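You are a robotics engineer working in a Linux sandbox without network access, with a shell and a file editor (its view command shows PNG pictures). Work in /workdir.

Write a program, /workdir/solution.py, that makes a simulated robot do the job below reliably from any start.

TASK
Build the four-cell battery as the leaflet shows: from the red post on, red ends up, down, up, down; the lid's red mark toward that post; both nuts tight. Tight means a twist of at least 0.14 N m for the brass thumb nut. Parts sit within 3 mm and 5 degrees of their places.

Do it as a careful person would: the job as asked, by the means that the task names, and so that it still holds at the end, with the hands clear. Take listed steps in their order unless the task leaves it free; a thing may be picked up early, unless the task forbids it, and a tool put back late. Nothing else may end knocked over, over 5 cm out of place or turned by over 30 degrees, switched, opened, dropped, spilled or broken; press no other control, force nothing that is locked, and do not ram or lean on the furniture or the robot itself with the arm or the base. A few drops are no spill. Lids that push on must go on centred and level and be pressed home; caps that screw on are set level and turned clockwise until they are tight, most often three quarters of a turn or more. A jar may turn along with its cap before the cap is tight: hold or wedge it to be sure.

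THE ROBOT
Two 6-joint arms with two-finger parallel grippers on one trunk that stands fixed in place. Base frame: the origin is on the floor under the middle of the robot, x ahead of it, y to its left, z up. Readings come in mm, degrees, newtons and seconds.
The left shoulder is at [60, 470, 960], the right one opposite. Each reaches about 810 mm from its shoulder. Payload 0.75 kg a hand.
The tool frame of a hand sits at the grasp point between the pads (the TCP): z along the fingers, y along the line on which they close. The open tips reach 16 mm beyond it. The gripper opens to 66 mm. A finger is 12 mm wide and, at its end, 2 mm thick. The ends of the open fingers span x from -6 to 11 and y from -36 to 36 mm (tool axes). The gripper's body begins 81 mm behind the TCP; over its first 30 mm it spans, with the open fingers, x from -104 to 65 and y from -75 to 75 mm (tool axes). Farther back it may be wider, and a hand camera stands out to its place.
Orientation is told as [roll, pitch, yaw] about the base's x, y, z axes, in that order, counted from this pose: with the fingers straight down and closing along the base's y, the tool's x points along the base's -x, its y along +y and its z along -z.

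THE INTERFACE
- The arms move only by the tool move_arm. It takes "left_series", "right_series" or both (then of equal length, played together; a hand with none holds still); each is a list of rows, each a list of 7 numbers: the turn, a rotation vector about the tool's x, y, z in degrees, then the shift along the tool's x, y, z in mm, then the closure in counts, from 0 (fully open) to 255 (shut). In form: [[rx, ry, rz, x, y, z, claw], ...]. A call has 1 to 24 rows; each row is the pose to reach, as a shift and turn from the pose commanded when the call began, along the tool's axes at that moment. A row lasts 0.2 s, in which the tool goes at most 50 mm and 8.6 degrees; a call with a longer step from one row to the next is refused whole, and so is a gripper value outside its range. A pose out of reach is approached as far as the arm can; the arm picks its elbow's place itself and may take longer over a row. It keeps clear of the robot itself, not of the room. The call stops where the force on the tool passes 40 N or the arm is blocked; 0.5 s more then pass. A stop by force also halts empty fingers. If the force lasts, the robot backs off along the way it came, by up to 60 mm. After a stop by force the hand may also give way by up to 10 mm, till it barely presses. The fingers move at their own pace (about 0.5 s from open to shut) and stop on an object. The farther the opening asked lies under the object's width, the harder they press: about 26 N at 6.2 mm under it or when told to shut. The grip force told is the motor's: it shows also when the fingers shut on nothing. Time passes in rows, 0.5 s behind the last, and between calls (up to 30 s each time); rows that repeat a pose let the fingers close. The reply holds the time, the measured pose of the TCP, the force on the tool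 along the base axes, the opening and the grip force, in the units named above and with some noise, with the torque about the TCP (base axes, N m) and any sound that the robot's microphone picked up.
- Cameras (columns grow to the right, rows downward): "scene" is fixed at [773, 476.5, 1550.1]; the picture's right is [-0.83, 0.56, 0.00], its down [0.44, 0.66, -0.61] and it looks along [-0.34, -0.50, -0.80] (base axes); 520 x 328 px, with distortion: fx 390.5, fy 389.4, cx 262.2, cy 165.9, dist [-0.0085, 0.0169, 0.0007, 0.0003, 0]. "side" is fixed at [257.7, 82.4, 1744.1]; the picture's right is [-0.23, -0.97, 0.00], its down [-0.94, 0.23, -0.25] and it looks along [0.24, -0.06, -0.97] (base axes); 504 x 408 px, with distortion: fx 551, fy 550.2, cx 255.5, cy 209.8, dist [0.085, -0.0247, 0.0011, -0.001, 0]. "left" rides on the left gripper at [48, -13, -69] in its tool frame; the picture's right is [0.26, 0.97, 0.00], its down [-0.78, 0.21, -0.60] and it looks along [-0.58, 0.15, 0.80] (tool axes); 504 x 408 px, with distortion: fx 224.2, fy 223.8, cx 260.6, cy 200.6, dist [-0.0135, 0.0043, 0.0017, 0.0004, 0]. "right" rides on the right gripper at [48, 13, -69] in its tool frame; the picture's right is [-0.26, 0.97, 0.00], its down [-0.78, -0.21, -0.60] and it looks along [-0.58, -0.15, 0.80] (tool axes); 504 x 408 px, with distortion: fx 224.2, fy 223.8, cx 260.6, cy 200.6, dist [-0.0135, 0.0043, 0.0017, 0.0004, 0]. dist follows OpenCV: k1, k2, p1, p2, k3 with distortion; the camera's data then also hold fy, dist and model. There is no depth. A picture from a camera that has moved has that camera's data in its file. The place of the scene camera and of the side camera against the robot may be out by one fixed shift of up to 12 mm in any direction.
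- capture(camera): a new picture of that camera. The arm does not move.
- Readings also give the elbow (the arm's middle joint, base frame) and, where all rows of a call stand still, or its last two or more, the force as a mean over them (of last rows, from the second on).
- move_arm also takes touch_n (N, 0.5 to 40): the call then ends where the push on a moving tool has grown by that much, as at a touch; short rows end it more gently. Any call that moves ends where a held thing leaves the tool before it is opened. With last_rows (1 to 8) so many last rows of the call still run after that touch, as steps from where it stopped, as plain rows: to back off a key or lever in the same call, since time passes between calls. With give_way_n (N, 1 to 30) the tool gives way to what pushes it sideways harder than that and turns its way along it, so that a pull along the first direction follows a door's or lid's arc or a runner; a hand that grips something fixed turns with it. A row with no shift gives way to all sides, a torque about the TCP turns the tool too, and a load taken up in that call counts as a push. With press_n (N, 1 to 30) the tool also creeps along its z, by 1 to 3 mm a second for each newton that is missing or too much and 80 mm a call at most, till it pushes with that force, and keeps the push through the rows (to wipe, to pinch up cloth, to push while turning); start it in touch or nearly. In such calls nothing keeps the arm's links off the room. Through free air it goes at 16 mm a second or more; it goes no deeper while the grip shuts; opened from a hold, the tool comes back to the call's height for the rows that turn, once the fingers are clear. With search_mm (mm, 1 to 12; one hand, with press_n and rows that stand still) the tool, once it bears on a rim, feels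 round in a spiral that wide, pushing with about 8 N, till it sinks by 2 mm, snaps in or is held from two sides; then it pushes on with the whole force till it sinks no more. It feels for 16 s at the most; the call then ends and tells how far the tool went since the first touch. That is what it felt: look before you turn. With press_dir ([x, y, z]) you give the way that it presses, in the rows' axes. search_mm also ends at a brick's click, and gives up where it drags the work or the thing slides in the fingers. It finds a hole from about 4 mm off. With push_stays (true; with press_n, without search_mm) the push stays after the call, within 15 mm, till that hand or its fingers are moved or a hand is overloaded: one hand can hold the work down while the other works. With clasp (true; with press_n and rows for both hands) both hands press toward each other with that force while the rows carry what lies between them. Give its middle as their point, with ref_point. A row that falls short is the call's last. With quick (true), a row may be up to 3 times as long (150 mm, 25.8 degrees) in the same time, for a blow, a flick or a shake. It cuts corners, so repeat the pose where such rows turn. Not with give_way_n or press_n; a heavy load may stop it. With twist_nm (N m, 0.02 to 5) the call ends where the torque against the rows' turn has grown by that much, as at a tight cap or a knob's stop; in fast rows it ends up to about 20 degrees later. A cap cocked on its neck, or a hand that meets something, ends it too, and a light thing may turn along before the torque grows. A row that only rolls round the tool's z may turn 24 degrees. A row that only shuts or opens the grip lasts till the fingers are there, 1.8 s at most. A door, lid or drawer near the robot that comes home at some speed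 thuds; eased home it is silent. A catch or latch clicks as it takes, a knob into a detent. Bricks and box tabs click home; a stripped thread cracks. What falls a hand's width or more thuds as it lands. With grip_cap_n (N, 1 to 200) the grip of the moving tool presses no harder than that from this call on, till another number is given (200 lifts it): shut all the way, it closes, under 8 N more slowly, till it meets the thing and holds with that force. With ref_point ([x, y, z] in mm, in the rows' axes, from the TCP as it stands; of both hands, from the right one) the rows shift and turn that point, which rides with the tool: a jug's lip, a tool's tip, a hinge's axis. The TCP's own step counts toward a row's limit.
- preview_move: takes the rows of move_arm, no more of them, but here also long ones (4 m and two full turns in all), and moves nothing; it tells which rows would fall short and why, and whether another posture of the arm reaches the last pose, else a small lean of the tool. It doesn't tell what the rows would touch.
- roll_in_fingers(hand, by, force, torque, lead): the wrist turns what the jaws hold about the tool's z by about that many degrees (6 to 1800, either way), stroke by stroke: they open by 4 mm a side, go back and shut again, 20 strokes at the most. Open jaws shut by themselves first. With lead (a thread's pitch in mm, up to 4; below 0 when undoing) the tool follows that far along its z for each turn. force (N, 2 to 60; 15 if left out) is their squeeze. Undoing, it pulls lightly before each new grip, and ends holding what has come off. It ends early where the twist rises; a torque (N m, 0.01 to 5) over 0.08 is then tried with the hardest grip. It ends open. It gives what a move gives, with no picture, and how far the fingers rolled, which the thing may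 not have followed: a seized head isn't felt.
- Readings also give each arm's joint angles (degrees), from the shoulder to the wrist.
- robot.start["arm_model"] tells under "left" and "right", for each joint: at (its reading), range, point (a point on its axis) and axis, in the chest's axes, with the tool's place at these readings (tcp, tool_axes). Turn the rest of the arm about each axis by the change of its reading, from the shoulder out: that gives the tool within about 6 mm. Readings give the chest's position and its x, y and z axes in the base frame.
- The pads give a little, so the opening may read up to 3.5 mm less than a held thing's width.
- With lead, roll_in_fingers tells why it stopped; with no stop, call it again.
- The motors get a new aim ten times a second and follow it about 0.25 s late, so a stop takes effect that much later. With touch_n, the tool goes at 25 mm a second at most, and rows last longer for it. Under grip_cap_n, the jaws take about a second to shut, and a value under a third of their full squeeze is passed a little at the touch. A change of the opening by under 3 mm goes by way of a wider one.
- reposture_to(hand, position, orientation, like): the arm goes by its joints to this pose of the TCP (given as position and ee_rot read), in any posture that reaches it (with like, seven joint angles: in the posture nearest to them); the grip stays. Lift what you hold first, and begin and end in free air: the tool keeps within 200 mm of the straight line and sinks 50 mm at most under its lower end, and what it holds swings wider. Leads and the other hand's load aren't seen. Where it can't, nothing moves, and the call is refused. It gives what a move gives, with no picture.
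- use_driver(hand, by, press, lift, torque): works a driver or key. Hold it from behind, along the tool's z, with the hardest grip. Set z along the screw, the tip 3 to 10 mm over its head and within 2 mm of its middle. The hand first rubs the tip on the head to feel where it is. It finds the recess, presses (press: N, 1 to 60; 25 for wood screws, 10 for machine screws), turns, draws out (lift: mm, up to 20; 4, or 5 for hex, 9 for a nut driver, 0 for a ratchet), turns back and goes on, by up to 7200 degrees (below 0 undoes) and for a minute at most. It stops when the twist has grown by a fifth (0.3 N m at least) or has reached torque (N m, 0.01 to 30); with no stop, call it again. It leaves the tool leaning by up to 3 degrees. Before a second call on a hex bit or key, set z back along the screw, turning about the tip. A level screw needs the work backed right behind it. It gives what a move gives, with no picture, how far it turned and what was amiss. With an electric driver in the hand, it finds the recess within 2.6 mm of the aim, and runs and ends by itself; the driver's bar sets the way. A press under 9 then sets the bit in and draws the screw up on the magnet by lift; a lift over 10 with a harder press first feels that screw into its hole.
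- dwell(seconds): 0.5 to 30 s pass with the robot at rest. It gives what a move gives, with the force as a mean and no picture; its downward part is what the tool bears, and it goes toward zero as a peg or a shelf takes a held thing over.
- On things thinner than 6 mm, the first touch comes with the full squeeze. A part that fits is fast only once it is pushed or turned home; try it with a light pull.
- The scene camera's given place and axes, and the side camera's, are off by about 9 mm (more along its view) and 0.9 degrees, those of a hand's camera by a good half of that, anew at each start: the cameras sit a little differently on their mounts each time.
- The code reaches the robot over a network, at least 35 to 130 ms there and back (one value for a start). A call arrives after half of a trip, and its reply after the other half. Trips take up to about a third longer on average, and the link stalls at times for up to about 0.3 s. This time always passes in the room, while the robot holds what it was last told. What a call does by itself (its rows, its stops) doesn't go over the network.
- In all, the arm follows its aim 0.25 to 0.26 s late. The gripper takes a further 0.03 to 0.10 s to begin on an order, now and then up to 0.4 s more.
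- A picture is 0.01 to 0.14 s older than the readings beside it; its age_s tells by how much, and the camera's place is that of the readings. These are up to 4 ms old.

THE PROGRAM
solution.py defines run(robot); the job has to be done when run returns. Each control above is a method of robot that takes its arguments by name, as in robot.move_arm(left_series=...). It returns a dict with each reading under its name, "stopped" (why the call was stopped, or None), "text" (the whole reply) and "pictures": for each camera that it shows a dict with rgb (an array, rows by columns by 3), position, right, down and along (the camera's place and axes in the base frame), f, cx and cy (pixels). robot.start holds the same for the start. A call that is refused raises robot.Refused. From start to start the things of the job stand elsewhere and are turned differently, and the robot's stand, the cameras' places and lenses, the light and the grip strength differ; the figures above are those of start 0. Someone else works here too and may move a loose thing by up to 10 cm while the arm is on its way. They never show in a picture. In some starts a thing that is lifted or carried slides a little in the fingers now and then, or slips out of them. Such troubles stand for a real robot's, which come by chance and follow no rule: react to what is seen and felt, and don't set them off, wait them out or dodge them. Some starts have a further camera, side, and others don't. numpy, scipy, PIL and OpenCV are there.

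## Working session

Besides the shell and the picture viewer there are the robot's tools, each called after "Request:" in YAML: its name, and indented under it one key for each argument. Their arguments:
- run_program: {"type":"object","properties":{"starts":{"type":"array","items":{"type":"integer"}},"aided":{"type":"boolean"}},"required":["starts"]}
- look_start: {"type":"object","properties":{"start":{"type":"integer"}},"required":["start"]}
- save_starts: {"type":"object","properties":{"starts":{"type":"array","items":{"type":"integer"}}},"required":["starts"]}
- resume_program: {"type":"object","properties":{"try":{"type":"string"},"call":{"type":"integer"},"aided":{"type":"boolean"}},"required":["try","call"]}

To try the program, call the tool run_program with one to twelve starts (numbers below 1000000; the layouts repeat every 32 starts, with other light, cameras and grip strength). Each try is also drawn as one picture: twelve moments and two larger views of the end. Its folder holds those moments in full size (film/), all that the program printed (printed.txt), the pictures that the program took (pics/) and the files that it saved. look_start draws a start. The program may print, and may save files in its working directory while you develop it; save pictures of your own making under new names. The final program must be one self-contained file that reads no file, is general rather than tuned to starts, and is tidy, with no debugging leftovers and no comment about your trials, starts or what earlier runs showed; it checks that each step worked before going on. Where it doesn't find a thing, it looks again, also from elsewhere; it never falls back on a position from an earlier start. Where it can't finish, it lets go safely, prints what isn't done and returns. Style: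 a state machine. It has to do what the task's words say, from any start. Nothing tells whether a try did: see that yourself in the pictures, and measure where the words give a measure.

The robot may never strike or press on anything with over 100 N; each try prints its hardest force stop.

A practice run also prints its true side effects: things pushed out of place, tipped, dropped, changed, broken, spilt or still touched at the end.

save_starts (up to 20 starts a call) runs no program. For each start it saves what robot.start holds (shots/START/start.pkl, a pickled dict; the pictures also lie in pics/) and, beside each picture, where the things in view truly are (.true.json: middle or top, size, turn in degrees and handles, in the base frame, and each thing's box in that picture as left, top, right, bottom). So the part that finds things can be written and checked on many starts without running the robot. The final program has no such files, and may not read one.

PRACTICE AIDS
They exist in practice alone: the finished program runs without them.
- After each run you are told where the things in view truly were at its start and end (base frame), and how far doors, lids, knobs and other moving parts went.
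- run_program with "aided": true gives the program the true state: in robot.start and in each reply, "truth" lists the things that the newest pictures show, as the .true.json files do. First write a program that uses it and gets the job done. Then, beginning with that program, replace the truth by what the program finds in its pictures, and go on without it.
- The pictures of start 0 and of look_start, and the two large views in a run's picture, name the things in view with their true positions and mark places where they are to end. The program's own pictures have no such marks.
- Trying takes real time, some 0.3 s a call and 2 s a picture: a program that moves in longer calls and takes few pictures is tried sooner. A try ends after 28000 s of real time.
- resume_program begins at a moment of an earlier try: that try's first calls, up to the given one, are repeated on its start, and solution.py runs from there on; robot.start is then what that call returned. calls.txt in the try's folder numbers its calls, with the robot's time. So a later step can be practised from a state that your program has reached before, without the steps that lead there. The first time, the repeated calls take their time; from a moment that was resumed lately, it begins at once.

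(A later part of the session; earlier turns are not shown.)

```bash
cd /workdir; wc -l src/*.py dev/*.py; cat src/a_geom.py src/b_solids.py
```

```text
    93 src/a_geom.py
   160 src/b_solids.py
   229 src/c_view.py
   106 src/d_parts.py
   236 src/e_arm.py
   230 src/f_plan.py
    45 src/f_spot.py
   142 src/g_work.py
   175 src/i_hands.py
     2 dev/_cp.py
     2 dev/_cp2.py
     2 dev/_cp3.py
    12 dev/b1.py
    31 dev/base0.py
     5 dev/build.py
    19 dev/cam.py
     4 dev/cp.py
     7 dev/dump.py
    32 dev/fr.py
     9 dev/fr2.py
    70 dev/kin.py
    23 dev/layouts.py
    28 dev/lib.py
    11 dev/list.py
    14 dev/list2.py
    15 dev/mkcp.py
    15 dev/mont.py
    20 dev/n0.py
    12 dev/n1.py
    21 dev/n2.py
    31 dev/n3.py
    21 dev/n4.py
    10 dev/n5.py
    18 dev/p1.py
    32 dev/recorder.py
    18 dev/replay.py
    17 dev/see.py
     9 dev/t1.py
    19 dev/t10.py
    14 dev/t11.py
    14 dev/t12.py
    10 dev/t13.py
    12 dev/t14.py
    14 dev/t15.py
    25 dev/t16.py
     7 dev/t17.py
     6 dev/t18.py
    12 dev/t19.py
    20 dev/t2.py
    10 dev/t20.py
    13 dev/t21.py
    16 dev/t22.py
    14 dev/t23.py
     6 dev/t24.py
     8 dev/t25.py
    17 dev/t3.py
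    12 dev/t4.py
    56 dev/t5.py
    68 dev/t6.py
    16 dev/t7.py
    17 dev/t8.py
    32 dev/t9.py
    61 dev/x0.py
    22 dev/x1.py
    30 dev/x2.py
    23 dev/x2b.py
    37 dev/x3.py
    61 dev/y0.py
     6 dev/y1.py
    17 dev/y2.py
    20 dev/y3.py
  2641 total
import copy
import functools
import itertools

import cv2
import numpy as np
from scipy.spatial.transform import Rotation

# ----------------------------------------------------------------------------
# Poses are 4 x 4 matrices; lengths are in mm and angles in degrees.
# ----------------------------------------------------------------------------
X, Y, Z = np.eye(3)
DOWN = np.diag([-1.0, 1.0, -1.0])
norm = np.linalg.norm
inv = np.linalg.inv


def unit(v):
    v = np.asarray(v, float)
    return v / np.maximum(norm(v, axis=-1, keepdims=True), 1e-12)


def rot(vector):
    return cv2.Rodrigues(np.radians(np.asarray(vector, float)))[0]


def about(axis, degrees):
    """Turns about the x, y or z axis (0, 1 or 2), one for each angle."""
    a = np.radians(degrees)
    i, j = (axis + 1) % 3, (axis + 2) % 3
    R = np.zeros(np.shape(a) + (3, 3))
    R[..., axis, axis], R[..., i, i], R[..., j, j] = 1, np.cos(a), np.cos(a)
    R[..., j, i], R[..., i, j] = np.sin(a), -np.sin(a)
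    return R


def rotvec(R):
    return np.degrees(Rotation.from_matrix(R).as_rotvec())


def pose(t=(0, 0, 0), R=np.eye(3)):
    T = np.zeros(np.shape(R)[:-2] + (4, 4))
    T[..., :3, :3], T[..., :3, 3], T[..., 3, 3] = R, t, 1
    return T


def apply(T, points):
    return np.asarray(points, float) @ T[:3, :3].T + T[:3, 3]


def motion(step, pivot):
    """The rigid motion that turns by step[3:] about the pivot and shifts by step[:3]."""
    R = rot(step[3:])
    return pose(pivot - R @ pivot + step[:3], R)


def turn(vector, pivot):
    return motion(np.r_[0.0, 0.0, 0.0, vector], np.asarray(pivot, float))


def difference(A, B):
    """The shift and turn, along the base axes, that lead from pose A to pose B."""
    return np.r_[B[:3, 3] - A[:3, 3], rotvec(B[:3, :3] @ A[:3, :3].T)]


def blend(A, B, share):
    return motion(difference(A, B) * share, A[:3, 3]) @ A


def angle(a, b):
    return float(np.degrees(np.arccos(np.clip(unit(a) @ unit(b), -1, 1))))


def swing(a, b):
    """The shortest turn that takes direction a to direction b."""
    axis = np.cross(a, b)
    if norm(axis) < 1e-9:
        axis = np.cross(a, [0.3, 0.8, 0.5])
    return rot(unit(axis) * angle(a, b))


def heading(v):
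    return float(np.degrees(np.arctan2(v[1], v[0])))


def wrap(degrees):
    return (degrees + 180.0) % 360.0 - 180.0


def spread(*sigmas):
    return np.diag(np.square(np.array(sigmas, float)))


# ----------------------------------------------------------------------------
# Solids: they are traced to predict a picture, and measured to keep clear of.
# ----------------------------------------------------------------------------
PAINT = dict(cream=(205, 195, 165), table=(186, 182, 174), blue=(42, 66, 140), black=(30, 30, 33),
             red=(190, 36, 42), teal=(70, 178, 158), white=(244, 242, 238), grey=(72, 72, 78),
             brass=(178, 134, 46), steel=(125, 120, 112), orange=(210, 130, 52), finger=(36, 34, 32),
             paper=(200, 200, 205), floor=(115, 85, 65))


def ring(x, y, z, radius):
    a = np.linspace(0, 2 * np.pi, int(np.clip(radius * 4, 12, 40)), endpoint=False)
    radial = np.c_[np.cos(a), np.sin(a), 0 * a]
    return [x, y, z] + radius * radial, np.cross(Z, radial)


def line(a, b):
    length = norm(b - a)
    count = int(np.clip(length / 1.5, 2, 110))
    share = (np.arange(count)[:, None] + 0.5) / count
    return a + share * (b - a), np.tile((b - a) / length, (count, 1))


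def cross_circle(origin, rays, x, y, radius):
    """Where rays enter and leave an endless upright cylinder."""
    offset = origin[:2] - (x, y)
    a = np.maximum((rays[:, :2] ** 2).sum(1), 1e-12)
    b = rays[:, :2] @ offset
    square = b * b - a * (offset @ offset - radius ** 2)
    root = np.sqrt(np.maximum(square, 0))
    return np.where(square > 0, (-b - root) / a, np.inf), np.where(square > 0, (-b + root) / a, -np.inf)


class Solid:
    """A convex solid between two quadrangles, or an upright cylinder, with upright bores."""

    def __init__(self, paint, lower, upper, radius=None, bores=(), edges=True):
        lower, upper = np.array(lower, float), np.array(upper, float)
        self.colour = np.array(PAINT[paint], float)
        self.radius, self.bores, self.edges = radius, bores, edges
        self.corners = np.vstack([lower, upper])
        self.middle = self.corners.mean(0)
        self.reach = norm(self.corners - self.middle, axis=1).max()
        self.bottom, self.top = lower[:, 2].min(), upper[:, 2].max()
        faces = [lower, upper]
        if radius:
            curves = [ring(*self.middle[:2], z, radius) for z in (self.bottom, self.top)]
        else:
            faces += [np.array([lower[i - 1], lower[i], upper[i], upper[i - 1]]) for i in range(4)]
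            curves = [line(a[i - 1], a[i]) for a in (lower, upper) for i in range(4)]
            curves += [line(lower[i], upper[i]) for i in range(4)]
        curves += [ring(x, y, self.top, r) for x, y, r, _ in bores]
        self.curves = [np.vstack(part) for part in zip(*curves)]
        normals = unit([np.cross(f[2] - f[0], f[3] - f[1]) for f in faces])
        centres = np.array([f.mean(0) for f in faces])
        self.normals = normals * np.sign(((centres - self.middle) * normals).sum(1))[:, None]
        self.offsets = (self.normals * centres).sum(1)

    def outline(self, eye):
        """Points and tangents of the edges, with a cylinder's flanks as seen from the eye."""
        curves = [self.curves]
        offset = eye[:2] - self.middle[:2]
        if self.radius and norm(offset) > self.radius:
            for side in (-1, 1):
                a = np.arctan2(offset[1], offset[0]) + side * np.arccos(self.radius / norm(offset))
                x, y = self.middle[:2] + self.radius * np.array([np.cos(a), np.sin(a)])
                curves.append(line(np.array([x, y, self.bottom]), np.array([x, y, self.top])))
        return [np.vstack(part) for part in zip(*curves)]

    def trace(self, origin, rays):
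        """Distance along each ray, the normal that it meets, and whether it ends in a bore."""
        slope = rays @ self.normals.T
        slope[np.abs(slope) < 1e-12] = 1e-12
        cross = (self.offsets - self.normals @ origin) / slope
        entries = np.where(slope < 0, cross, -np.inf)
        near, far = entries.max(1), np.where(slope > 0, cross, np.inf).min(1)
        normal = self.normals[entries.argmax(1)]
        if self.radius:
            enter, leave = cross_circle(origin, rays, *self.middle[:2], self.radius)
            flank = (enter > near) & np.isfinite(enter)
            normal[flank] = unit((origin + rays[flank] * enter[flank, None] - self.middle) * (1, 1, 0))
            near, far = np.maximum(near, enter), np.minimum(far, leave)
        sunk = np.zeros(len(rays), bool)
        for x, y, radius, floor in self.bores:
            enter, leave = cross_circle(origin, rays, x, y, radius)
            inside = (enter <= near) & (near < leave) & (origin[2] + near * rays[:, 2] > floor)
            ground = np.where(rays[:, 2] < 0, (floor - origin[2]) / np.minimum(rays[:, 2], -1e-12), np.inf)
            near = np.where(inside, np.minimum(leave, ground), near)
            sunk |= inside
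        return np.where((near < far) & (near > 0), near, np.inf), normal, sunk

    def hull(self):
        """Fourteen planes that bound the solid, and points along its edges."""
        planes, points = np.c_[self.normals, -self.offsets], [self.curves[0][::2 if self.reach < 40 else 7]]
        if self.radius:
            rim = ring(0, 0, 0, 1.0)[0]
            planes = np.r_[planes, np.c_[rim, -rim @ self.middle - self.radius]]
            for foot in (self.middle + self.radius * rim) * (1, 1, 0):
                points.append(line(foot + self.bottom * Z, foot + self.top * Z)[0][::3])
        else:
            points.append(self.corners)
        return np.resize(planes, (14, 4)), np.vstack(points)


def quad(x0, x1, y0, y1, z):
    return [(x0, y0, z), (x1, y0, z), (x1, y1, z), (x0, y1, z)]


def box(paint, x, y, z, **options):
    return Solid(paint, quad(*x, *y, z[0]), quad(*x, *y, z[1]), **options)


def rod(paint, radius, z, x=0.0, y=0.0, **options):
    return box(paint, (x - radius, x + radius), (y - radius, y + radius), z, radius=radius, **options)


def mirrored(*makers):
    return [make(sign) for make in makers for sign in (1, -1)]


class Body:
    """Solids that move together."""

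    def __init__(self, solids):
        self.solids, self.T = solids, np.eye(4)
        planes, points = zip(*(solid.hull() for solid in solids))
        self.planes, points = np.array(planes), np.vstack(points)
        self.points = points[np.unique(np.floor(points / 2.5) @ (1, 1e3, 1e6), return_index=True)[1]]
        self.points = np.vstack([self.points] + [solid.corners for solid in solids if not solid.radius])

    @property
    def place(self):
        return self.T[:3, 3]

    @property
    def axis(self):
        return self.T[:3, 2]

    def at(self, T):
        body = copy.copy(self)
        body.T = T
        return body


class Cluster:
    """Bodies taken together, to measure how close they come to another cluster."""

    def __init__(self, bodies):
        self.planes = np.vstack([body.planes @ inv(body.T) for body in bodies])
        self.points = np.vstack([apply(body.T, body.points) for body in bodies])
        self.balls = np.array([np.r_[apply(b.T, s.middle), s.reach] for b in bodies for s in b.solids])

    def clearance(self, T, other, limit):
        """The gap, up to the limit, between this cluster moved by T and the other."""
        least = limit
        for a, b, move in ((self, other, T), (other, self, inv(T))):
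            planes = b.planes @ move
            rough = (planes[..., :3] @ a.balls[:, :3].T + planes[..., 3:]).max(1) - a.balls[:, 3]
            for faces in planes[rough.min(1) < least]:
                least = min(least, (faces[:, :3] @ a.points.T + faces[:, 3:]).max(0).min())
        return least
```

```bash
cd /workdir; cat src/c_view.py src/d_parts.py
```

```text
# ----------------------------------------------------------------------------
# Seeing: the edges that a set of bodies would show are matched to a picture.
# ----------------------------------------------------------------------------
def tint(rgb):
    """Colour on a scale where light matters little: logarithmic, with hue stressed."""
    level = np.log(np.asarray(rgb, np.float32) + 14)
    grey = level.mean(-1, keepdims=True)
    return 0.6 * grey + 1.6 * (level - grey)


def sample(image, uv):
    flat = uv.reshape(-1, 2).astype(np.float32)
    padded = np.zeros((-(-len(flat) // 1024) * 1024, 2), np.float32)
    padded[:len(flat)] = flat
    values = cv2.remap(image, padded.reshape(-1, 1024, 2), None, cv2.INTER_LINEAR,
                       borderMode=cv2.BORDER_REPLICATE)
    return values.reshape(len(padded), -1)[:len(flat)].reshape(*uv.shape[:-1], -1)


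def agreement(seen, expected):
    """How well a colour step that is seen agrees with the expected one, from 0 to 1."""
    size = np.sqrt((expected ** 2).sum(-1))
    along = np.maximum((seen * expected).sum(-1), 0) / size
    aligned = along ** 2 / ((seen ** 2).sum(-1) + 1e-4)
    return aligned * along ** 2 / (along ** 2 + (0.05 + 0.22 * size) ** 2)


def trace(bodies, eye, rays):
    """For each ray: the distance, the colour and the index of the body that it meets."""
    depth, owner = np.full(len(rays), np.inf), np.full(len(rays), -1)
    colour = np.tile(np.array(PAINT["floor"], float), (len(rays), 1))
    for index, body in enumerate(bodies):
        R = body.T[:3, :3]
        origin, local = (eye - body.place) @ R, rays @ R
        for solid in body.solids:
            offset = solid.middle - origin
            near = np.flatnonzero(offset @ offset - (local @ offset) ** 2 < solid.reach ** 2)
            if not len(near):
                continue
            distance, normal, sunk = solid.trace(origin, local[near])
            first = distance < depth[near]
            shade = np.where(sunk, 0.45, 0.68 + 0.32 * np.maximum(normal @ R[2], 0))
            depth[near[first]], owner[near[first]] = distance[first], index
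            colour[near[first]] = solid.colour * shade[first, None]
    return depth, colour, owner


class Edges:
    """Samples of visible edges: place, pixel, normal in the picture, expected colour step."""

    def __init__(self, points, uv, normal, step):
        self.points, self.uv, self.normal, self.step = points, uv, normal, step

    def __len__(self):
        return len(self.points)

    def __getitem__(self, keep):
        return Edges(self.points[keep], self.uv[keep], self.normal[keep], self.step[keep])


class Fit:
    """A rigid correction, how certain it is, and the share of edges that bear it out."""

    def __init__(self, move, covariance, share, count):
        self.move, self.covariance, self.share, self.count = move, covariance, share, count


class View:
    """A picture with its camera."""

    def __init__(self, picture):
        self.rgb = np.asarray(picture["rgb"], np.float32)
        self.size = np.array(self.rgb.shape[1::-1])
        self.focal = np.array([picture["f"], picture.get("fy", picture["f"])], float)
        self.centre = np.array([picture["cx"], picture["cy"]], float)
        self.dist = np.array(picture.get("dist", np.zeros(5)), float)
        axes = np.array([picture["right"], picture["down"], picture["along"]], float).T
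        self.told = pose(picture["position"], Rotation.from_matrix(axes).as_matrix())
        self.T, self.covariance = self.told.copy(), spread(6, 6, 6, 0.6, 0.6, 0.6)
        self.tints = tint(cv2.GaussianBlur(self.rgb, (0, 0), 0.6))
        self.slopes = {}

    @property
    def eye(self):
        return self.T[:3, 3]

    def bend(self, xy):
        k1, k2, p1, p2, k3 = self.dist
        x, y = xy[..., 0], xy[..., 1]
        r = np.minimum(x * x + y * y, 4.0)
        gain = 1 + r * (k1 + r * (k2 + r * k3))
        return np.stack([x * gain + 2 * p1 * x * y + p2 * (r + 2 * x * x),
                         y * gain + 2 * p2 * x * y + p1 * (r + 2 * y * y)], -1)

    def project(self, points):
        local = (np.asarray(points, float) - self.eye) @ self.T[:3, :3]
        xy = local[..., :2] / np.maximum(local[..., 2:], 1e-3)
        return np.where(local[..., 2:] > 10, self.bend(xy) * self.focal + self.centre, -1e4)

    def rays(self, uv):
        bent = (np.asarray(uv, float) - self.centre) / self.focal
        xy = bent.copy()
        for _ in range(4):
            xy += bent - self.bend(xy)
        return unit(np.concatenate([xy, np.ones_like(xy[..., :1])], -1)) @ self.T[:3, :3].T

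    def on_level(self, uv, height):
        rays = self.rays(uv)
        return self.eye + rays * (height - self.eye[2]) / np.minimum(rays[..., 2:], -1e-3)

    def within(self, uv, margin=3):
        return ((uv > margin) & (uv < self.size - 1 - margin)).all(-1)

    def trace(self, bodies, uv):
        return trace(bodies, self.eye, self.rays(uv))

    def edges(self, targets, others, spacing=3.0):
        """The edges of the targets that should show, with the other bodies about."""
        points, tangents = [], []
        for body in targets:
            eye = apply(inv(body.T), self.eye)
            for solid in body.solids:
                if solid.edges:
                    p, t = solid.outline(eye)
                    points.append(apply(body.T, p))
                    tangents.append(t @ body.T[:3, :3].T)
        points, tangents = np.vstack(points), np.vstack(tangents)
        uv = self.project(points)
        along = unit(self.project(points + 0.1 * tangents) - uv)
        normal = np.c_[-along[:, 1], along[:, 0]]
        keep = self.within(uv)
        points, uv, normal = points[keep], uv[keep], normal[keep]
        count = len(points)
        if not count:
            return Edges(points, uv, normal, points)
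        probes = np.vstack([uv + normal * k for k in (-2.5, -0.4, 0.4, 2.5)])
        depth, colour, owner = (a.reshape(4, count, -1) for a in self.trace(targets + others, probes))
        distance = norm(points - self.eye, axis=1)[:, None]
        own = (np.abs(depth[1:3] - distance) < 1.5 + 0.012 * distance) & (owner[1:3] < len(targets))
        hidden = (depth < distance - 6) & (owner >= len(targets))
        colour = tint(colour)
        step = colour[2] - colour[1]
        steady = ((colour[3] - colour[0]) * step).sum(1) > 0.3 * (step ** 2).sum(1)
        keep = own.any(0)[:, 0] & ~hidden.any(0)[:, 0] & steady & (norm(step, axis=1) > 0.2)
        edges = Edges(points, uv, normal, step)[keep]
        cells = np.floor(edges.uv / spacing) @ (1, 4096)
        return edges[np.sort(np.unique(cells, return_index=True)[1])]

    def shifts(self, points, pivot):
        """How the points' pixels move with a small shift and turn about the pivot."""
        uv = self.project(points)
        steps = np.eye(6) * 0.05
        return np.stack([self.project(apply(motion(s, pivot), points)) - uv for s in steps], -1) / 0.05

    def support(self, edges, uv, blur):
        """How well the picture shows these edges at each of several sets of pixels."""
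        if blur not in self.slopes:
            smooth = cv2.GaussianBlur(self.tints, (0, 0), blur) * (0.31 * np.hypot(blur, 1.2))
            self.slopes[blur] = [cv2.Sobel(smooth, -1, 1 - k, k) for k in (0, 1)]
        normal = edges.normal.astype(np.float32)
        seen = sum(sample(self.slopes[blur][k], uv) * normal[:, k:k + 1] for k in (0, 1))
        return np.where(self.within(uv, 0), agreement(seen, edges.step.astype(np.float32)), 0.15).mean(-1)

    def search(self, edges, pivot, covariance):
        """The step within the covariance that best lays the edges on the picture."""
        random = np.random.default_rng(len(edges))
        edges = edges[random.permutation(len(edges))[:170]]
        shifts = self.shifts(edges.points, pivot)
        root = np.linalg.cholesky(covariance)
        shifts = (shifts @ root).reshape(-1, 6)
        width = np.sqrt((shifts ** 2).sum(1).mean())
        draws = random.normal(size=(int(np.clip(20 * width ** 2, 200, 2400)), 6)) * 1.15
        draws[0] = 0
        for blur, jitter in ((2.4, 2.6), (2.4, 1.8), (1.2, 1.3), (1.2, 0.8), (1.2, 0.0)):
            uv = edges.uv + (draws @ shifts.T).reshape(len(draws), -1, 2)
            score = self.support(edges, uv, blur) - 0.004 * (draws ** 2).sum(1)
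            best = draws[np.argsort(-score)[:24]]
            if not jitter:
                return root @ best[0]
            metric = shifts.T @ shifts / len(shifts) * 4 / jitter ** 2 + np.eye(6) * 3
            noise = random.normal(size=(12 * len(best), 6)) @ np.linalg.cholesky(inv(metric)).T
            draws = np.vstack([best, np.repeat(best, 12, axis=0) + noise])

    def match(self, edges, reach):
        """For each edge: how far along its normal the picture has it, and how plainly."""
        offsets = np.arange(-reach - 1.5, reach + 1.6, 0.5)
        along = np.c_[edges.normal[:, 1], -edges.normal[:, 0]]
        uv = edges.uv[:, None] + edges.normal[:, None] * offsets[:, None]
        profile = sum(sample(self.rgb, uv + k * along[:, None]) for k in (-1.2, 0, 1.2)) / 3
        after, before = (profile[:, 5:-1] + profile[:, 6:]) / 2, (profile[:, 1:-5] + profile[:, :-6]) / 2
        offsets = offsets[3:-3]
        quality = agreement(tint(after) - tint(before), edges.step[:, None])
        rows = np.arange(len(edges))
        rough = (quality * np.exp(-0.5 * (offsets / reach) ** 2)).argmax(1)
        change = after - before
        sharp = (change * unit(change[rows, rough])[:, None]).sum(-1)
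        peak = np.where(np.abs(offsets - offsets[rough, None]) <= 1.5, sharp, -1e9).argmax(1)
        inner = np.clip(peak, 1, len(offsets) - 2)
        a, b, c = (sharp[rows, inner + k] for k in (-1, 0, 1))
        found = (peak == inner) & (b >= a) & (b >= c)
        between = np.clip(0.5 * (a - c) / np.minimum(a - 2 * b + c, -1e-6), -0.5, 0.5)
        return offsets[inner] + 0.5 * between, quality[rows, inner] * found

    def fit(self, targets, others, pivot, covariance, search=True):
        """The motion of the targets, expected within the covariance, that the picture shows."""
        prior = inv(covariance)
        step, result = np.zeros(6), Fit(np.eye(4), covariance, 0.0, 0)
        for reach in ((0.0, 4.0, 3.0, 2.0) if search else (4.0, 3.0, 2.0)):
            move = motion(step, pivot)
            edges = self.edges([body.at(move @ body.T) for body in targets], others)
            if len(edges) < 8:
                break
            if not reach:
                step = self.search(edges, pivot, covariance)
                continue
            offset, quality = self.match(edges, reach)
            slope = np.einsum("nk,nkj->nj", edges.normal, self.shifts(edges.points, pivot + step[:3]))
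            trust = quality / (0.7 ** 2 * np.clip(len(edges) / 40, 2, 10))
            change = np.zeros(6)
            for scale in (0.5 * reach, 0.35 * reach, 0.25 * reach, 0.25 * reach):
                weight = trust / (1 + ((offset - slope @ change) / scale) ** 2) ** 1.5
                information = slope.T @ (slope * weight[:, None]) + prior
                change = np.linalg.solve(information, slope.T @ (weight * offset) - prior @ step)
            step = np.r_[step[:3] + change[:3], rotvec(rot(change[3:]) @ rot(step[3:]))]
            good = (np.abs(offset - slope @ change) < 1.0) & (quality > 0.2)
            result = Fit(motion(step, pivot), inv(information), good.mean(), int(good.sum()))
        return result


# ----------------------------------------------------------------------------
# The things of the job. The bench frame lies on the board under the middle of
# the holder, with y toward the red post.
# ----------------------------------------------------------------------------
POCKETS = (36.75, 12.25, -12.25, -36.75)
POSTS = (61.0, -61.0)
TABLE_TOP, HOLDER_TOP, PIN_TOP = -9.0, 16.8, 95.5
CELL_SEAT, SPACER_SEAT, LID_SEAT, NUT_SEAT = 40.0, 64.0, 68.2, 92.2
CELL_HOLES = [(0, y, 11.0, -50) for y in POCKETS]
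POST_HOLES = [(0, y, 2.65, -50) for y in POSTS]

TABLE = Body([box("table", (-130, 500), (-700, 700), (-45, TABLE_TOP), edges=False)])
FRAME = Body(mirrored(lambda s: box("blue", (s * 16.6, s * 22.4), (-78.4, 78.4), (0, 7.3)),
                      lambda s: box("blue", (-16.6, 16.6), (s * 72.6, s * 78.4), (0, 7.3))))
BOARD = Body([box("cream", (-85, 65), (-290, 290), (TABLE_TOP, 0))] + FRAME.solids)
HOLDER = Body(
    [box("black", (-16, 16), (-72, 72), (0, HOLDER_TOP), bores=[(0, y, 11.0, 5) for y in POCKETS]),
     rod("red", 5.7, (HOLDER_TOP, 59), y=POSTS[0]), rod("black", 5.7, (HOLDER_TOP, 59), y=POSTS[1])]
    + mirrored(lambda s: rod("steel", 2.3, (59, 88.8), y=s * POSTS[0]),
               lambda s: rod("steel", 1.55, (88.8, PIN_TOP), y=s * POSTS[0])))
CHOCKS = Body([box("blue", (x - 13, x + 13), (y - 3, y + 3), (0, 4.5), edges=False)
               for x in (-45, 15) for y in (111, 159, 216, 264)])
LEAFLET = Body([Solid("paper", quad(72, 270, -186, 335, TABLE_TOP), quad(218, 230, -186, 335, 258), edges=False)])
TRANSMITTER = Body([box("black", (-70, 200), (325, 560), (TABLE_TOP, 80), edges=False)])
SCENERY = [TABLE, BOARD, CHOCKS, LEAFLET, TRANSMITTER]

PINCH = np.array([3.6, 0.0, 11.0])
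MOUNTS = dict(left=pose([48, -13, -69], rot([-31.16, -23.98, 72.44])),
              right=pose([48, 13, -69], rot([-25.66, -33.37, 100.8])))


@functools.lru_cache(maxsize=None)
def hand_body(side, opening):
    """The gripper with its cameras and wrist, in the tool frame."""
    def section(sign, x0, x1, y0, y1, z):
        return quad(x0, x1, sign * (opening / 2 + y0), sign * (opening / 2 + y1), z)

    tip, knuckle = (-1.3, 8.5, 0.1, 1.7, 16), (-20.5, 19.2, 5.3, 25.7, -38)
    heel, root = (-26, 36, 6, 32, -58), (-26, 30, 6, 32, -81)
    camera = MOUNTS[side][1, 3]
    return Body(mirrored(lambda s: Solid("finger", section(s, *knuckle), section(s, *tip)),
                         lambda s: Solid("finger", section(s, *heel), section(s, *knuckle), edges=False),
                         lambda s: Solid("finger", section(s, *root), section(s, *heel), edges=False))
                + [box("finger", *spans, edges=False) for spans in (
                    ((-30, 35), (-75, 75), (-111, -81)), ((-108, -30), (-25, 25), (-150, -98)),
                    ((38, 65), (camera - 13, camera + 13), (-92, -62)), ((-36, 36), (-45, 45), (-235, -111)))])


@functools.lru_cache(maxsize=None)
def hand_cluster(side, opening):
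    return Cluster([hand_body(side, opening)])


class Kind:
    """A sort of part: its body, the ways to hold it and the turns that leave it the same."""

    def __init__(self, name, solids, width, grips, turns):
        self.name, self.body, self.width, self.turns = name, Body(solids), width, pose(R=turns)
        self.round = len(turns) > 4
        self.cluster = Cluster([self.body])
        self.grips, self.flaws = [], []
        for (point, lean, depth, flaw), side in itertools.product(grips, (90, -90)):
            tool = about(0, -lean) @ about(2, side) @ DOWN
            self.grips.append(pose(point, tool) @ pose(-PINCH + depth * Z))
            self.flaws.append(flaw)
        self.grips, self.flaws = np.array(self.grips), np.array(self.flaws)


ALL_ROUND = about(2, np.arange(0, 360, 7.5))
BAR_LEANS, BAR_PLACES = range(-60, 61, 5), range(-50, 51, 10)
CELL = Kind("cell", [rod("teal", 10.2, (-35, 18)), rod("red", 10.2, (18, 35))], 21.0,
            [((0, 0, z), lean, depth, 0.6 - 0.15 * depth + 0.3 * (abs(z) > 24))
             for z in (-26, -20, -10, 0, 10, 20, 26) for lean in range(20, 161, 5) for depth in (0, 4)],
            ALL_ROUND)
CELL.flaws += [1.5 * (abs(unit(apply(grip, (48, 0, -69)))[2]) > 0.93) for grip in CELL.grips]
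SPACER = Kind("spacer", [box("white", (-16, 16), (-72, 72), (-4, 4), bores=CELL_HOLES + POST_HOLES)], 32.0,
              [((0, y, z), lean, 0, abs(y) / 25 + 0.15 * z)
               for y in BAR_PLACES for lean in BAR_LEANS for z in (2, 3, 4)],
              about(2, [0, 180]))
LID = Kind("lid", [box("grey", (-16, 16), (-72, 72), (6, 15), bores=POST_HOLES),
                   box("red", (-15.5, 15.5), (21.7, 47.2), (15, 15.2)),
                   box("black", (-7.7, 7.7), (-13, 13), (15, 19.7)),
                   box("orange", (-3.8, 3.8), (-8, 8), (19.7, 29.4))]
           + mirrored(lambda s: box("grey", (-16, 16), (s * 52.5, s * 72), (0, 6))), 32.0,
           [((0, y, 10.5), lean, 0, abs(y) / 25) for y in BAR_PLACES for lean in BAR_LEANS],
           about(2, [0]))
NUT = Kind("nut", [rod("brass", 10.8, (-5, 5), bores=[(0, 0, 2.5, -50)]), rod("brass", 5.0, (-9, -5))], 22.0,
           [((0, 0, z), lean, 0, 0.1 * abs(z)) for z in (-2.5, 0, 2.5) for lean in range(0, 181, 5)],
           ALL_ROUND)


class Seat:
    """Where a part belongs on the holder, and the heights above that at which it can catch on its way down."""

    def __init__(self, name, kind, T, catches, rest=0.0):
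        self.name, self.kind, self.T, self.catches, self.rest = name, kind, T, catches, rest


SEATS = ([Seat(f"cell {k + 1}", CELL, pose((0, y, CELL_SEAT), about(0, 180 * (k % 2))), (11.8,))
          for k, y in enumerate(POCKETS)]
         + [Seat("spacer", SPACER, pose((0, 0, SPACER_SEAT)), (35.5, 28.8, 15.0)),
            Seat("lid", LID, pose((0, 0, LID_SEAT)), (27.3, 20.6))]
         + [Seat(f"nut on the {colour} post", NUT, pose((0, y, NUT_SEAT)), (12.3,), 4.7)
            for colour, y in zip(("red", "black"), POSTS)])
```

```bash
cd /workdir; cat src/e_arm.py src/f_spot.py
```

```text
# ----------------------------------------------------------------------------
# The arms. Their readings are off by joint offsets, and their cameras by a
# shift on the mount; both are learnt from the pictures, with the bench's place.
# ----------------------------------------------------------------------------
SIDES = ("left", "right")
SHOULDERS = dict(left=np.array([60.0, 470.0, 960.0]), right=np.array([60.0, -470.0, 960.0]))
UPPER_ARM, FOREARM, WRIST = np.array([59.55, 0.0, 300.0]), 300.0, 199.7
JOINT_LOW = np.array([-150.0, -80.0, 22.0, -165.0, 12.0, -168.0])
JOINT_HIGH = np.array([150.0, 68.3, 165.0, 165.0, 120.0, 168.0])
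JOINT_EASE = np.array([20.0, 20.0, 20.0, 40.0, 15.0, 30.0])
JOINT_SPARE = np.array([10.0, 1.3, 4.0, 5.0, 5.0, 4.0])
JOINT_STIFFNESS = np.array([50.0, 250.0, 220.0, 10.0, 37.0, 10.0])
JOINT_LAG = np.array([[-0.17, -0.2, -0.35, -0.35, -0.45, -0.2], [0.17, 0.25, 0.5, 0.1, 0.0, 0.25]])
SHOULDER_LAG_AT_STRETCH = -1.6
JOINT_LAG_DOUBT = np.array([0.04, 0.2, 0.25, 0.15, 0.2, 0.15])
FULL_OPENING = 66.0


class Trouble(Exception):
    """A step did not work out."""


def forward(side, q):
    """The tool's pose in the base frame for joint angles, or for a stack of them."""
    q = np.moveaxis(np.asarray(q, float), -1, 0)
    upper = about(2, q[0]) @ about(1, q[1])
    fore = upper @ about(1, q[2])
    R = fore @ about(2, q[3]) @ about(1, q[4]) @ about(2, q[5])
    return pose(SHOULDERS[side] + upper @ UPPER_ARM + FOREARM * fore[..., 2] + WRIST * R[..., 2], R)


def inverse(side, T):
    """The joint angles for a pose, or a stack of them; the arm stretches toward what is too far."""
    R = T[..., :3, :3]
    x, y, z = np.moveaxis(T[..., :3, 3] - WRIST * R[..., 2] - SHOULDERS[side], -1, 0)
    upper, crank = norm(UPPER_ARM), np.arctan2(UPPER_ARM[0], UPPER_ARM[2])
    bend = np.arccos(np.clip((x * x + y * y + z * z - upper ** 2 - FOREARM ** 2) / (2 * upper * FOREARM), -1, 1))
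    rise = np.arctan2(np.hypot(x, y), z) - np.arctan2(FOREARM * np.sin(bend), upper + FOREARM * np.cos(bend))
    q = np.degrees([np.arctan2(y, x), rise - crank, bend + crank])
    M = about(1, -q[1] - q[2]) @ about(2, -q[0]) @ R
    wrist = [np.arctan2(M[..., 1, 2], M[..., 0, 2]), np.arccos(np.clip(M[..., 2, 2], -1, 1)),
             np.arctan2(M[..., 2, 1], -M[..., 2, 0])]
    return np.moveaxis(np.concatenate([q, np.degrees(wrist)]), 0, -1)


def strain(q):
    """How awkward a posture is: it grows toward the joints' limits and is endless beyond."""
    room = np.minimum(q - JOINT_LOW, JOINT_HIGH - q) / JOINT_EASE
    cost = (np.maximum(1 - room, 0) ** 2).sum(-1) + 0.3 * (np.abs(q[..., [3, 5]]) / 180).sum(-1)
    return np.where((room >= 0).all(-1), cost, np.inf)


class Calibration:
    """A Kalman filter of the bench's pose and of each arm's offsets, camera mount and play."""

    BENCH = slice(0, 4)
    OFFSETS = dict(left=slice(4, 10), right=slice(22, 28))
    MOUNT = dict(left=slice(10, 16), right=slice(28, 34))
    PLAY = dict(left=slice(16, 22), right=slice(34, 40))

    def __init__(self):
        arm = (0.8, 1.0, 1.2, 2.5, 2.5, 2.5, 3.5, 3.5, 3.5, 0.35, 0.35, 0.35, 0.7, 0.7, 0.7, 0.25, 0.25, 0.25)
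        self.prior = spread(15, 15, 10, 2, *arm, *arm)
        self.state, self.covariance = np.zeros(40), self.prior.copy()

    def bench(self, state=None):
        x, y, z, yaw = (self.state if state is None else state)[self.BENCH]
        return pose((x, y, z), about(2, yaw))

    def tool(self, side, q, state=None):
        """The tool's true pose in the bench frame at these readings."""
        state = self.state if state is None else state
        play = state[self.PLAY[side]]
        return (inv(self.bench(state)) @ forward(side, q + state[self.OFFSETS[side]])
                @ pose(play[:3], rot(play[3:])))

    def mount(self, side, state=None):
        error = (self.state if state is None else state)[self.MOUNT[side]]
        return motion(error, MOUNTS[side][:3, 3]) @ MOUNTS[side]

    def joints(self, side, T):
        """The readings at which the tool truly has this pose in the bench frame."""
        play = self.state[self.PLAY[side]]
        T = self.bench() @ T @ inv(pose(play[:3], rot(play[3:])))
        return inverse(side, T) - self.state[self.OFFSETS[side]]

    def camera(self, side, q, state=None):
        return self.tool(side, q, state) @ self.mount(side, state)

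    def forget_play(self, side):
        play = self.PLAY[side]
        self.state[play] = self.covariance[play] = self.covariance[:, play] = 0
        self.covariance[play, play] = self.prior[play, play]

    def observe(self, view, camera, targets, others, pivot, least=0.4):
        """Learn from a picture of targets in whose frame the camera has the pose camera(state)."""
        view.T = camera(self.state)
        at = pose(pivot)
        H = np.array([difference(at, view.T @ inv(camera(self.state + step)) @ at)
                      for step in np.eye(len(self.state)) * 0.01]).T / 0.01
        expected = H @ self.covariance @ H.T + np.eye(6) * 1e-4
        fit = view.fit(targets, others, pivot, expected)
        if fit.share > least and fit.count > 20:
            gain = self.covariance @ H.T @ inv(expected)
            self.state = self.state + gain @ difference(at, fit.move @ at)
            self.covariance = self.covariance - gain @ (expected - fit.covariance) @ gain.T
            view.T = camera(self.state)
        view.covariance = H @ self.covariance @ H.T
        return fit


class Arm:
    """One arm, moved in the bench frame.

    A joint trails its command by one lag when it turns down and by another when it turns up.
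    The commands lead by these lags, which a Kalman filter follows through the free moves.
    """

    def __init__(self, robot, side, calibration, readings):
        self.robot, self.side, self.calibration, self.readings = robot, side, calibration, readings
        self.trim, self.trim_covariance = np.zeros((2, 6)), spread(*JOINT_LAG_DOUBT, *JOINT_LAG_DOUBT)
        self.aim, self.claw = self.q, 0

    @property
    def q(self):
        turned = Rotation.from_euler("xyz", self.readings[self.side + "_ee_rot"], degrees=True).as_matrix()
        return inverse(self.side, pose(self.readings[self.side + "_position"], turned @ DOWN))

    @property
    def opening(self):
        return self.readings[self.side + "_opening"]

    @property
    def T(self):
        return self.tool(self.q)

    @property
    def outward(self):
        """The level direction from the shoulder to the hand."""
        return unit((self.T[:3, 3] - apply(inv(self.calibration.bench()), SHOULDERS[self.side])) * (1, 1, 0))

    def tool(self, q):
        return self.calibration.tool(self.side, q)

    def joints(self, T):
        return self.calibration.joints(self.side, T)

    def hand(self):
        return hand_body(self.side, round(2 * self.opening) / 2)

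    def lags(self, q):
        stretch = norm((forward(self.side, q) @ (0, 0, -WRIST, 1))[:2] - SHOULDERS[self.side][:2]) / 590
        down, up = JOINT_LAG + self.trim
        down[1] += SHOULDER_LAG_AT_STRETCH * stretch ** 1.5
        overlap = np.maximum(down + 0.1 - up, 0) / 2
        return down - overlap, up + overlap

    def levers(self, point):
        """How each joint, for a degree, shifts and turns a point that rides with the tool."""
        q, T = self.q, self.T
        return np.array([difference(pose(point), self.tool(q + step) @ inv(T) @ pose(point))
                         for step in np.eye(6) * 0.01]).T / 0.01

    def learn_lags(self, miss, share, travelled):
        drift = np.kron([[1.0, 0.8], [0.8, 1.0]], spread(*JOINT_LAG_DOUBT))
        self.trim_covariance += drift * min(0.01 + travelled / 40, 1.0)
        driven = (share == 0) | (share == 1)
        H = np.hstack([np.diag(share == 0), np.diag(share == 1)]).astype(float)[driven]
        spreading = inv(self.levers(self.T[:3, 3]))[driven]
        scatter = spreading @ spread(0.45, 0.45, 0.45, 0.12, 0.12, 0.12) @ spreading.T + 0.04 ** 2 * H @ H.T
        gain = self.trim_covariance @ H.T @ inv(H @ self.trim_covariance @ H.T + scatter)
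        self.trim = np.clip(self.trim + (gain @ np.clip(miss, -1.2, 1.2)[driven]).reshape(2, 6), -1.5, 1.5)
        self.trim_covariance -= gain @ H @ self.trim_covariance

    def send(self, aims, **options):
        """Command these joint angles, one row each."""
        rows, last = [], self.aim
        for aim in np.clip(aims, JOINT_LOW - JOINT_SPARE, JOINT_HIGH + JOINT_SPARE):
            step = difference(forward(self.side, last), forward(self.side, aim))
            count = int(max(norm(step[:3]) / 46, norm(step[3:]) / 7.8)) + 1
            rows += [last + (aim - last) * (k + 1) / count for k in range(count)]
            last = aim
        for first in range(0, len(rows), 24):
            steps = inv(forward(self.side, self.aim)) @ forward(self.side, rows[first:first + 24])
            series = [[*map(float, rotvec(T[:3, :3])), *map(float, T[:3, 3]), self.claw] for T in steps]
            self.readings.update(self.robot.move_arm(**{self.side + "_series": series}, **options))
            self.aim = rows[first:first + 24][-1]
            if self.readings["stopped"]:
                self.aim = self.q + np.mean(self.lags(self.q), axis=0)
                raise Trouble(f"the {self.side} arm was stopped: {self.readings['stopped']}")

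    def give(self, point, force):
        """How far each joint's command must lead to push with this force at a point by the tool."""
        return np.degrees(np.degrees(force @ self.levers(point)[:3] / 1000) / JOINT_STIFFNESS)

    def follow(self, path, free=True, push=0.0, **options):
        """Run through joint angles, one a row; after a free move the shoulder is eased, lest it creep."""
        start = q = self.q
        down, up = self.lags(q)
        share, aims = np.clip((self.aim - q - push - down) / (up - down), 0, 1), []
        for before, q in zip([start, *path], path):
            down, up = self.lags(q)
            share = np.clip(share + (q - before) / 0.04, 0, 1)
            aims.append(q + down + share * (up - down) + push)
        eased = np.where(np.arange(6) == 1, q + (down + up) / 2, aims[-1])
        self.send(aims + ([aims[-1]] * 2 + [eased] if free else [aims[-1]]), **options)
        if free:
            self.learn_lags(q - self.q, share, np.abs(q - start).max())

    def line(self, T, pace):
        """Joint angles along the straight way to a pose, in steps of about pace."""
        start = self.T
        step = difference(start, T)
        count = int(max(norm(step[:3]), 3 * norm(step[3:])) / pace) + 1
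        path = self.joints(np.array([blend(start, T, (k + 1) / count) for k in range(count)]))
        if (np.clip(path, JOINT_LOW - JOINT_SPARE, JOINT_HIGH + JOINT_SPARE) != path).any():
            raise Trouble(f"the {self.side} arm does not reach")
        return path

    def glide(self, T, pace=5.0, within=np.inf):
        """Go straight to a pose through free air, and correct until it is that close."""
        for _ in range(5):
            self.follow(self.line(T, pace))
            miss = difference(self.T, T)
            if norm(miss * (1, 1, 0.5, 0.7, 0.7, 0.7)) < within:
                return
        if norm(miss * (1, 1, 0.5, 1, 1, 1)) > 4:
            raise Trouble(f"the {self.side} arm is held up")

    def open_to(self, opening, **options):
        claw = int(round(255 * (1 - np.clip(opening / FULL_OPENING, 0, 1))))
        if claw != self.claw or options:
            self.claw = claw
            self.send([self.aim] * 2, **options)


# ----------------------------------------------------------------------------
# Finding: a picture is redrawn as from above and searched for a thing's top view.
# ----------------------------------------------------------------------------
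GRAIN = 2.0


def lattice(x, y, z):
    xs, ys = np.meshgrid(np.arange(x[0], x[1] + 0.1, GRAIN), np.arange(y[0], y[1] + 0.1, GRAIN), indexing="ij")
    return np.dstack([xs, ys, np.full_like(xs, z)])


def top_view(bodies, reach):
    """The tints that these bodies show from high above, on a plain ground."""
    points = lattice((-reach[0], reach[0]), (-reach[1], reach[1]), 0.0)
    eye = np.array([0.0, 0.0, 3000.0])
    colour = trace(bodies + [TABLE.at(pose(-50 * Z))], eye, unit(points - eye).reshape(-1, 3))[1]
    return cv2.GaussianBlur(tint(colour).reshape(points.shape), (0, 0), 0.8)


def sightings(view, bodies, yaws, points, hiders, count):
    """The poses among a lattice of points, the likeliest first, at which the bodies seem to lie in the picture."""
    uv = view.project(points)
    depth = trace(hiders, view.eye, unit(points - view.eye).reshape(-1, 3))[0].reshape(points.shape[:2])
    shown = view.within(uv) & (depth > norm(points - view.eye, axis=-1))
    if not shown.any():
        return []
    tints = sample(view.tints, uv)
    tints[~shown] = np.median(tints[shown], axis=0)
    scores = []
    for yaw in yaws:
        turned = [body.at(pose(R=about(2, yaw)) @ body.T) for body in bodies]
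        reach = GRAIN * np.ceil((np.abs(apply(turned[0].T, turned[0].points)).max(0) + 7) / GRAIN)
        template = top_view(turned, reach)
        across, along = (int(k / GRAIN) for k in reach[:2])
        padded = cv2.copyMakeBorder(tints, across, across, along, along, cv2.BORDER_REPLICATE)
        scores.append(cv2.matchTemplate(padded, template, cv2.TM_CCOEFF_NORMED))
    best, score, found = np.argmax(scores, axis=0), np.max(scores, axis=0) * shown, []
    for _ in range(count):
        peak = np.unravel_index(score.argmax(), score.shape)
        if score[peak] > 0.3:
            found.append((score[peak], pose(points[peak], about(2, yaws[best[peak]]))))
        score[norm(points - points[peak], axis=-1) < 16] = 0
    return found
```

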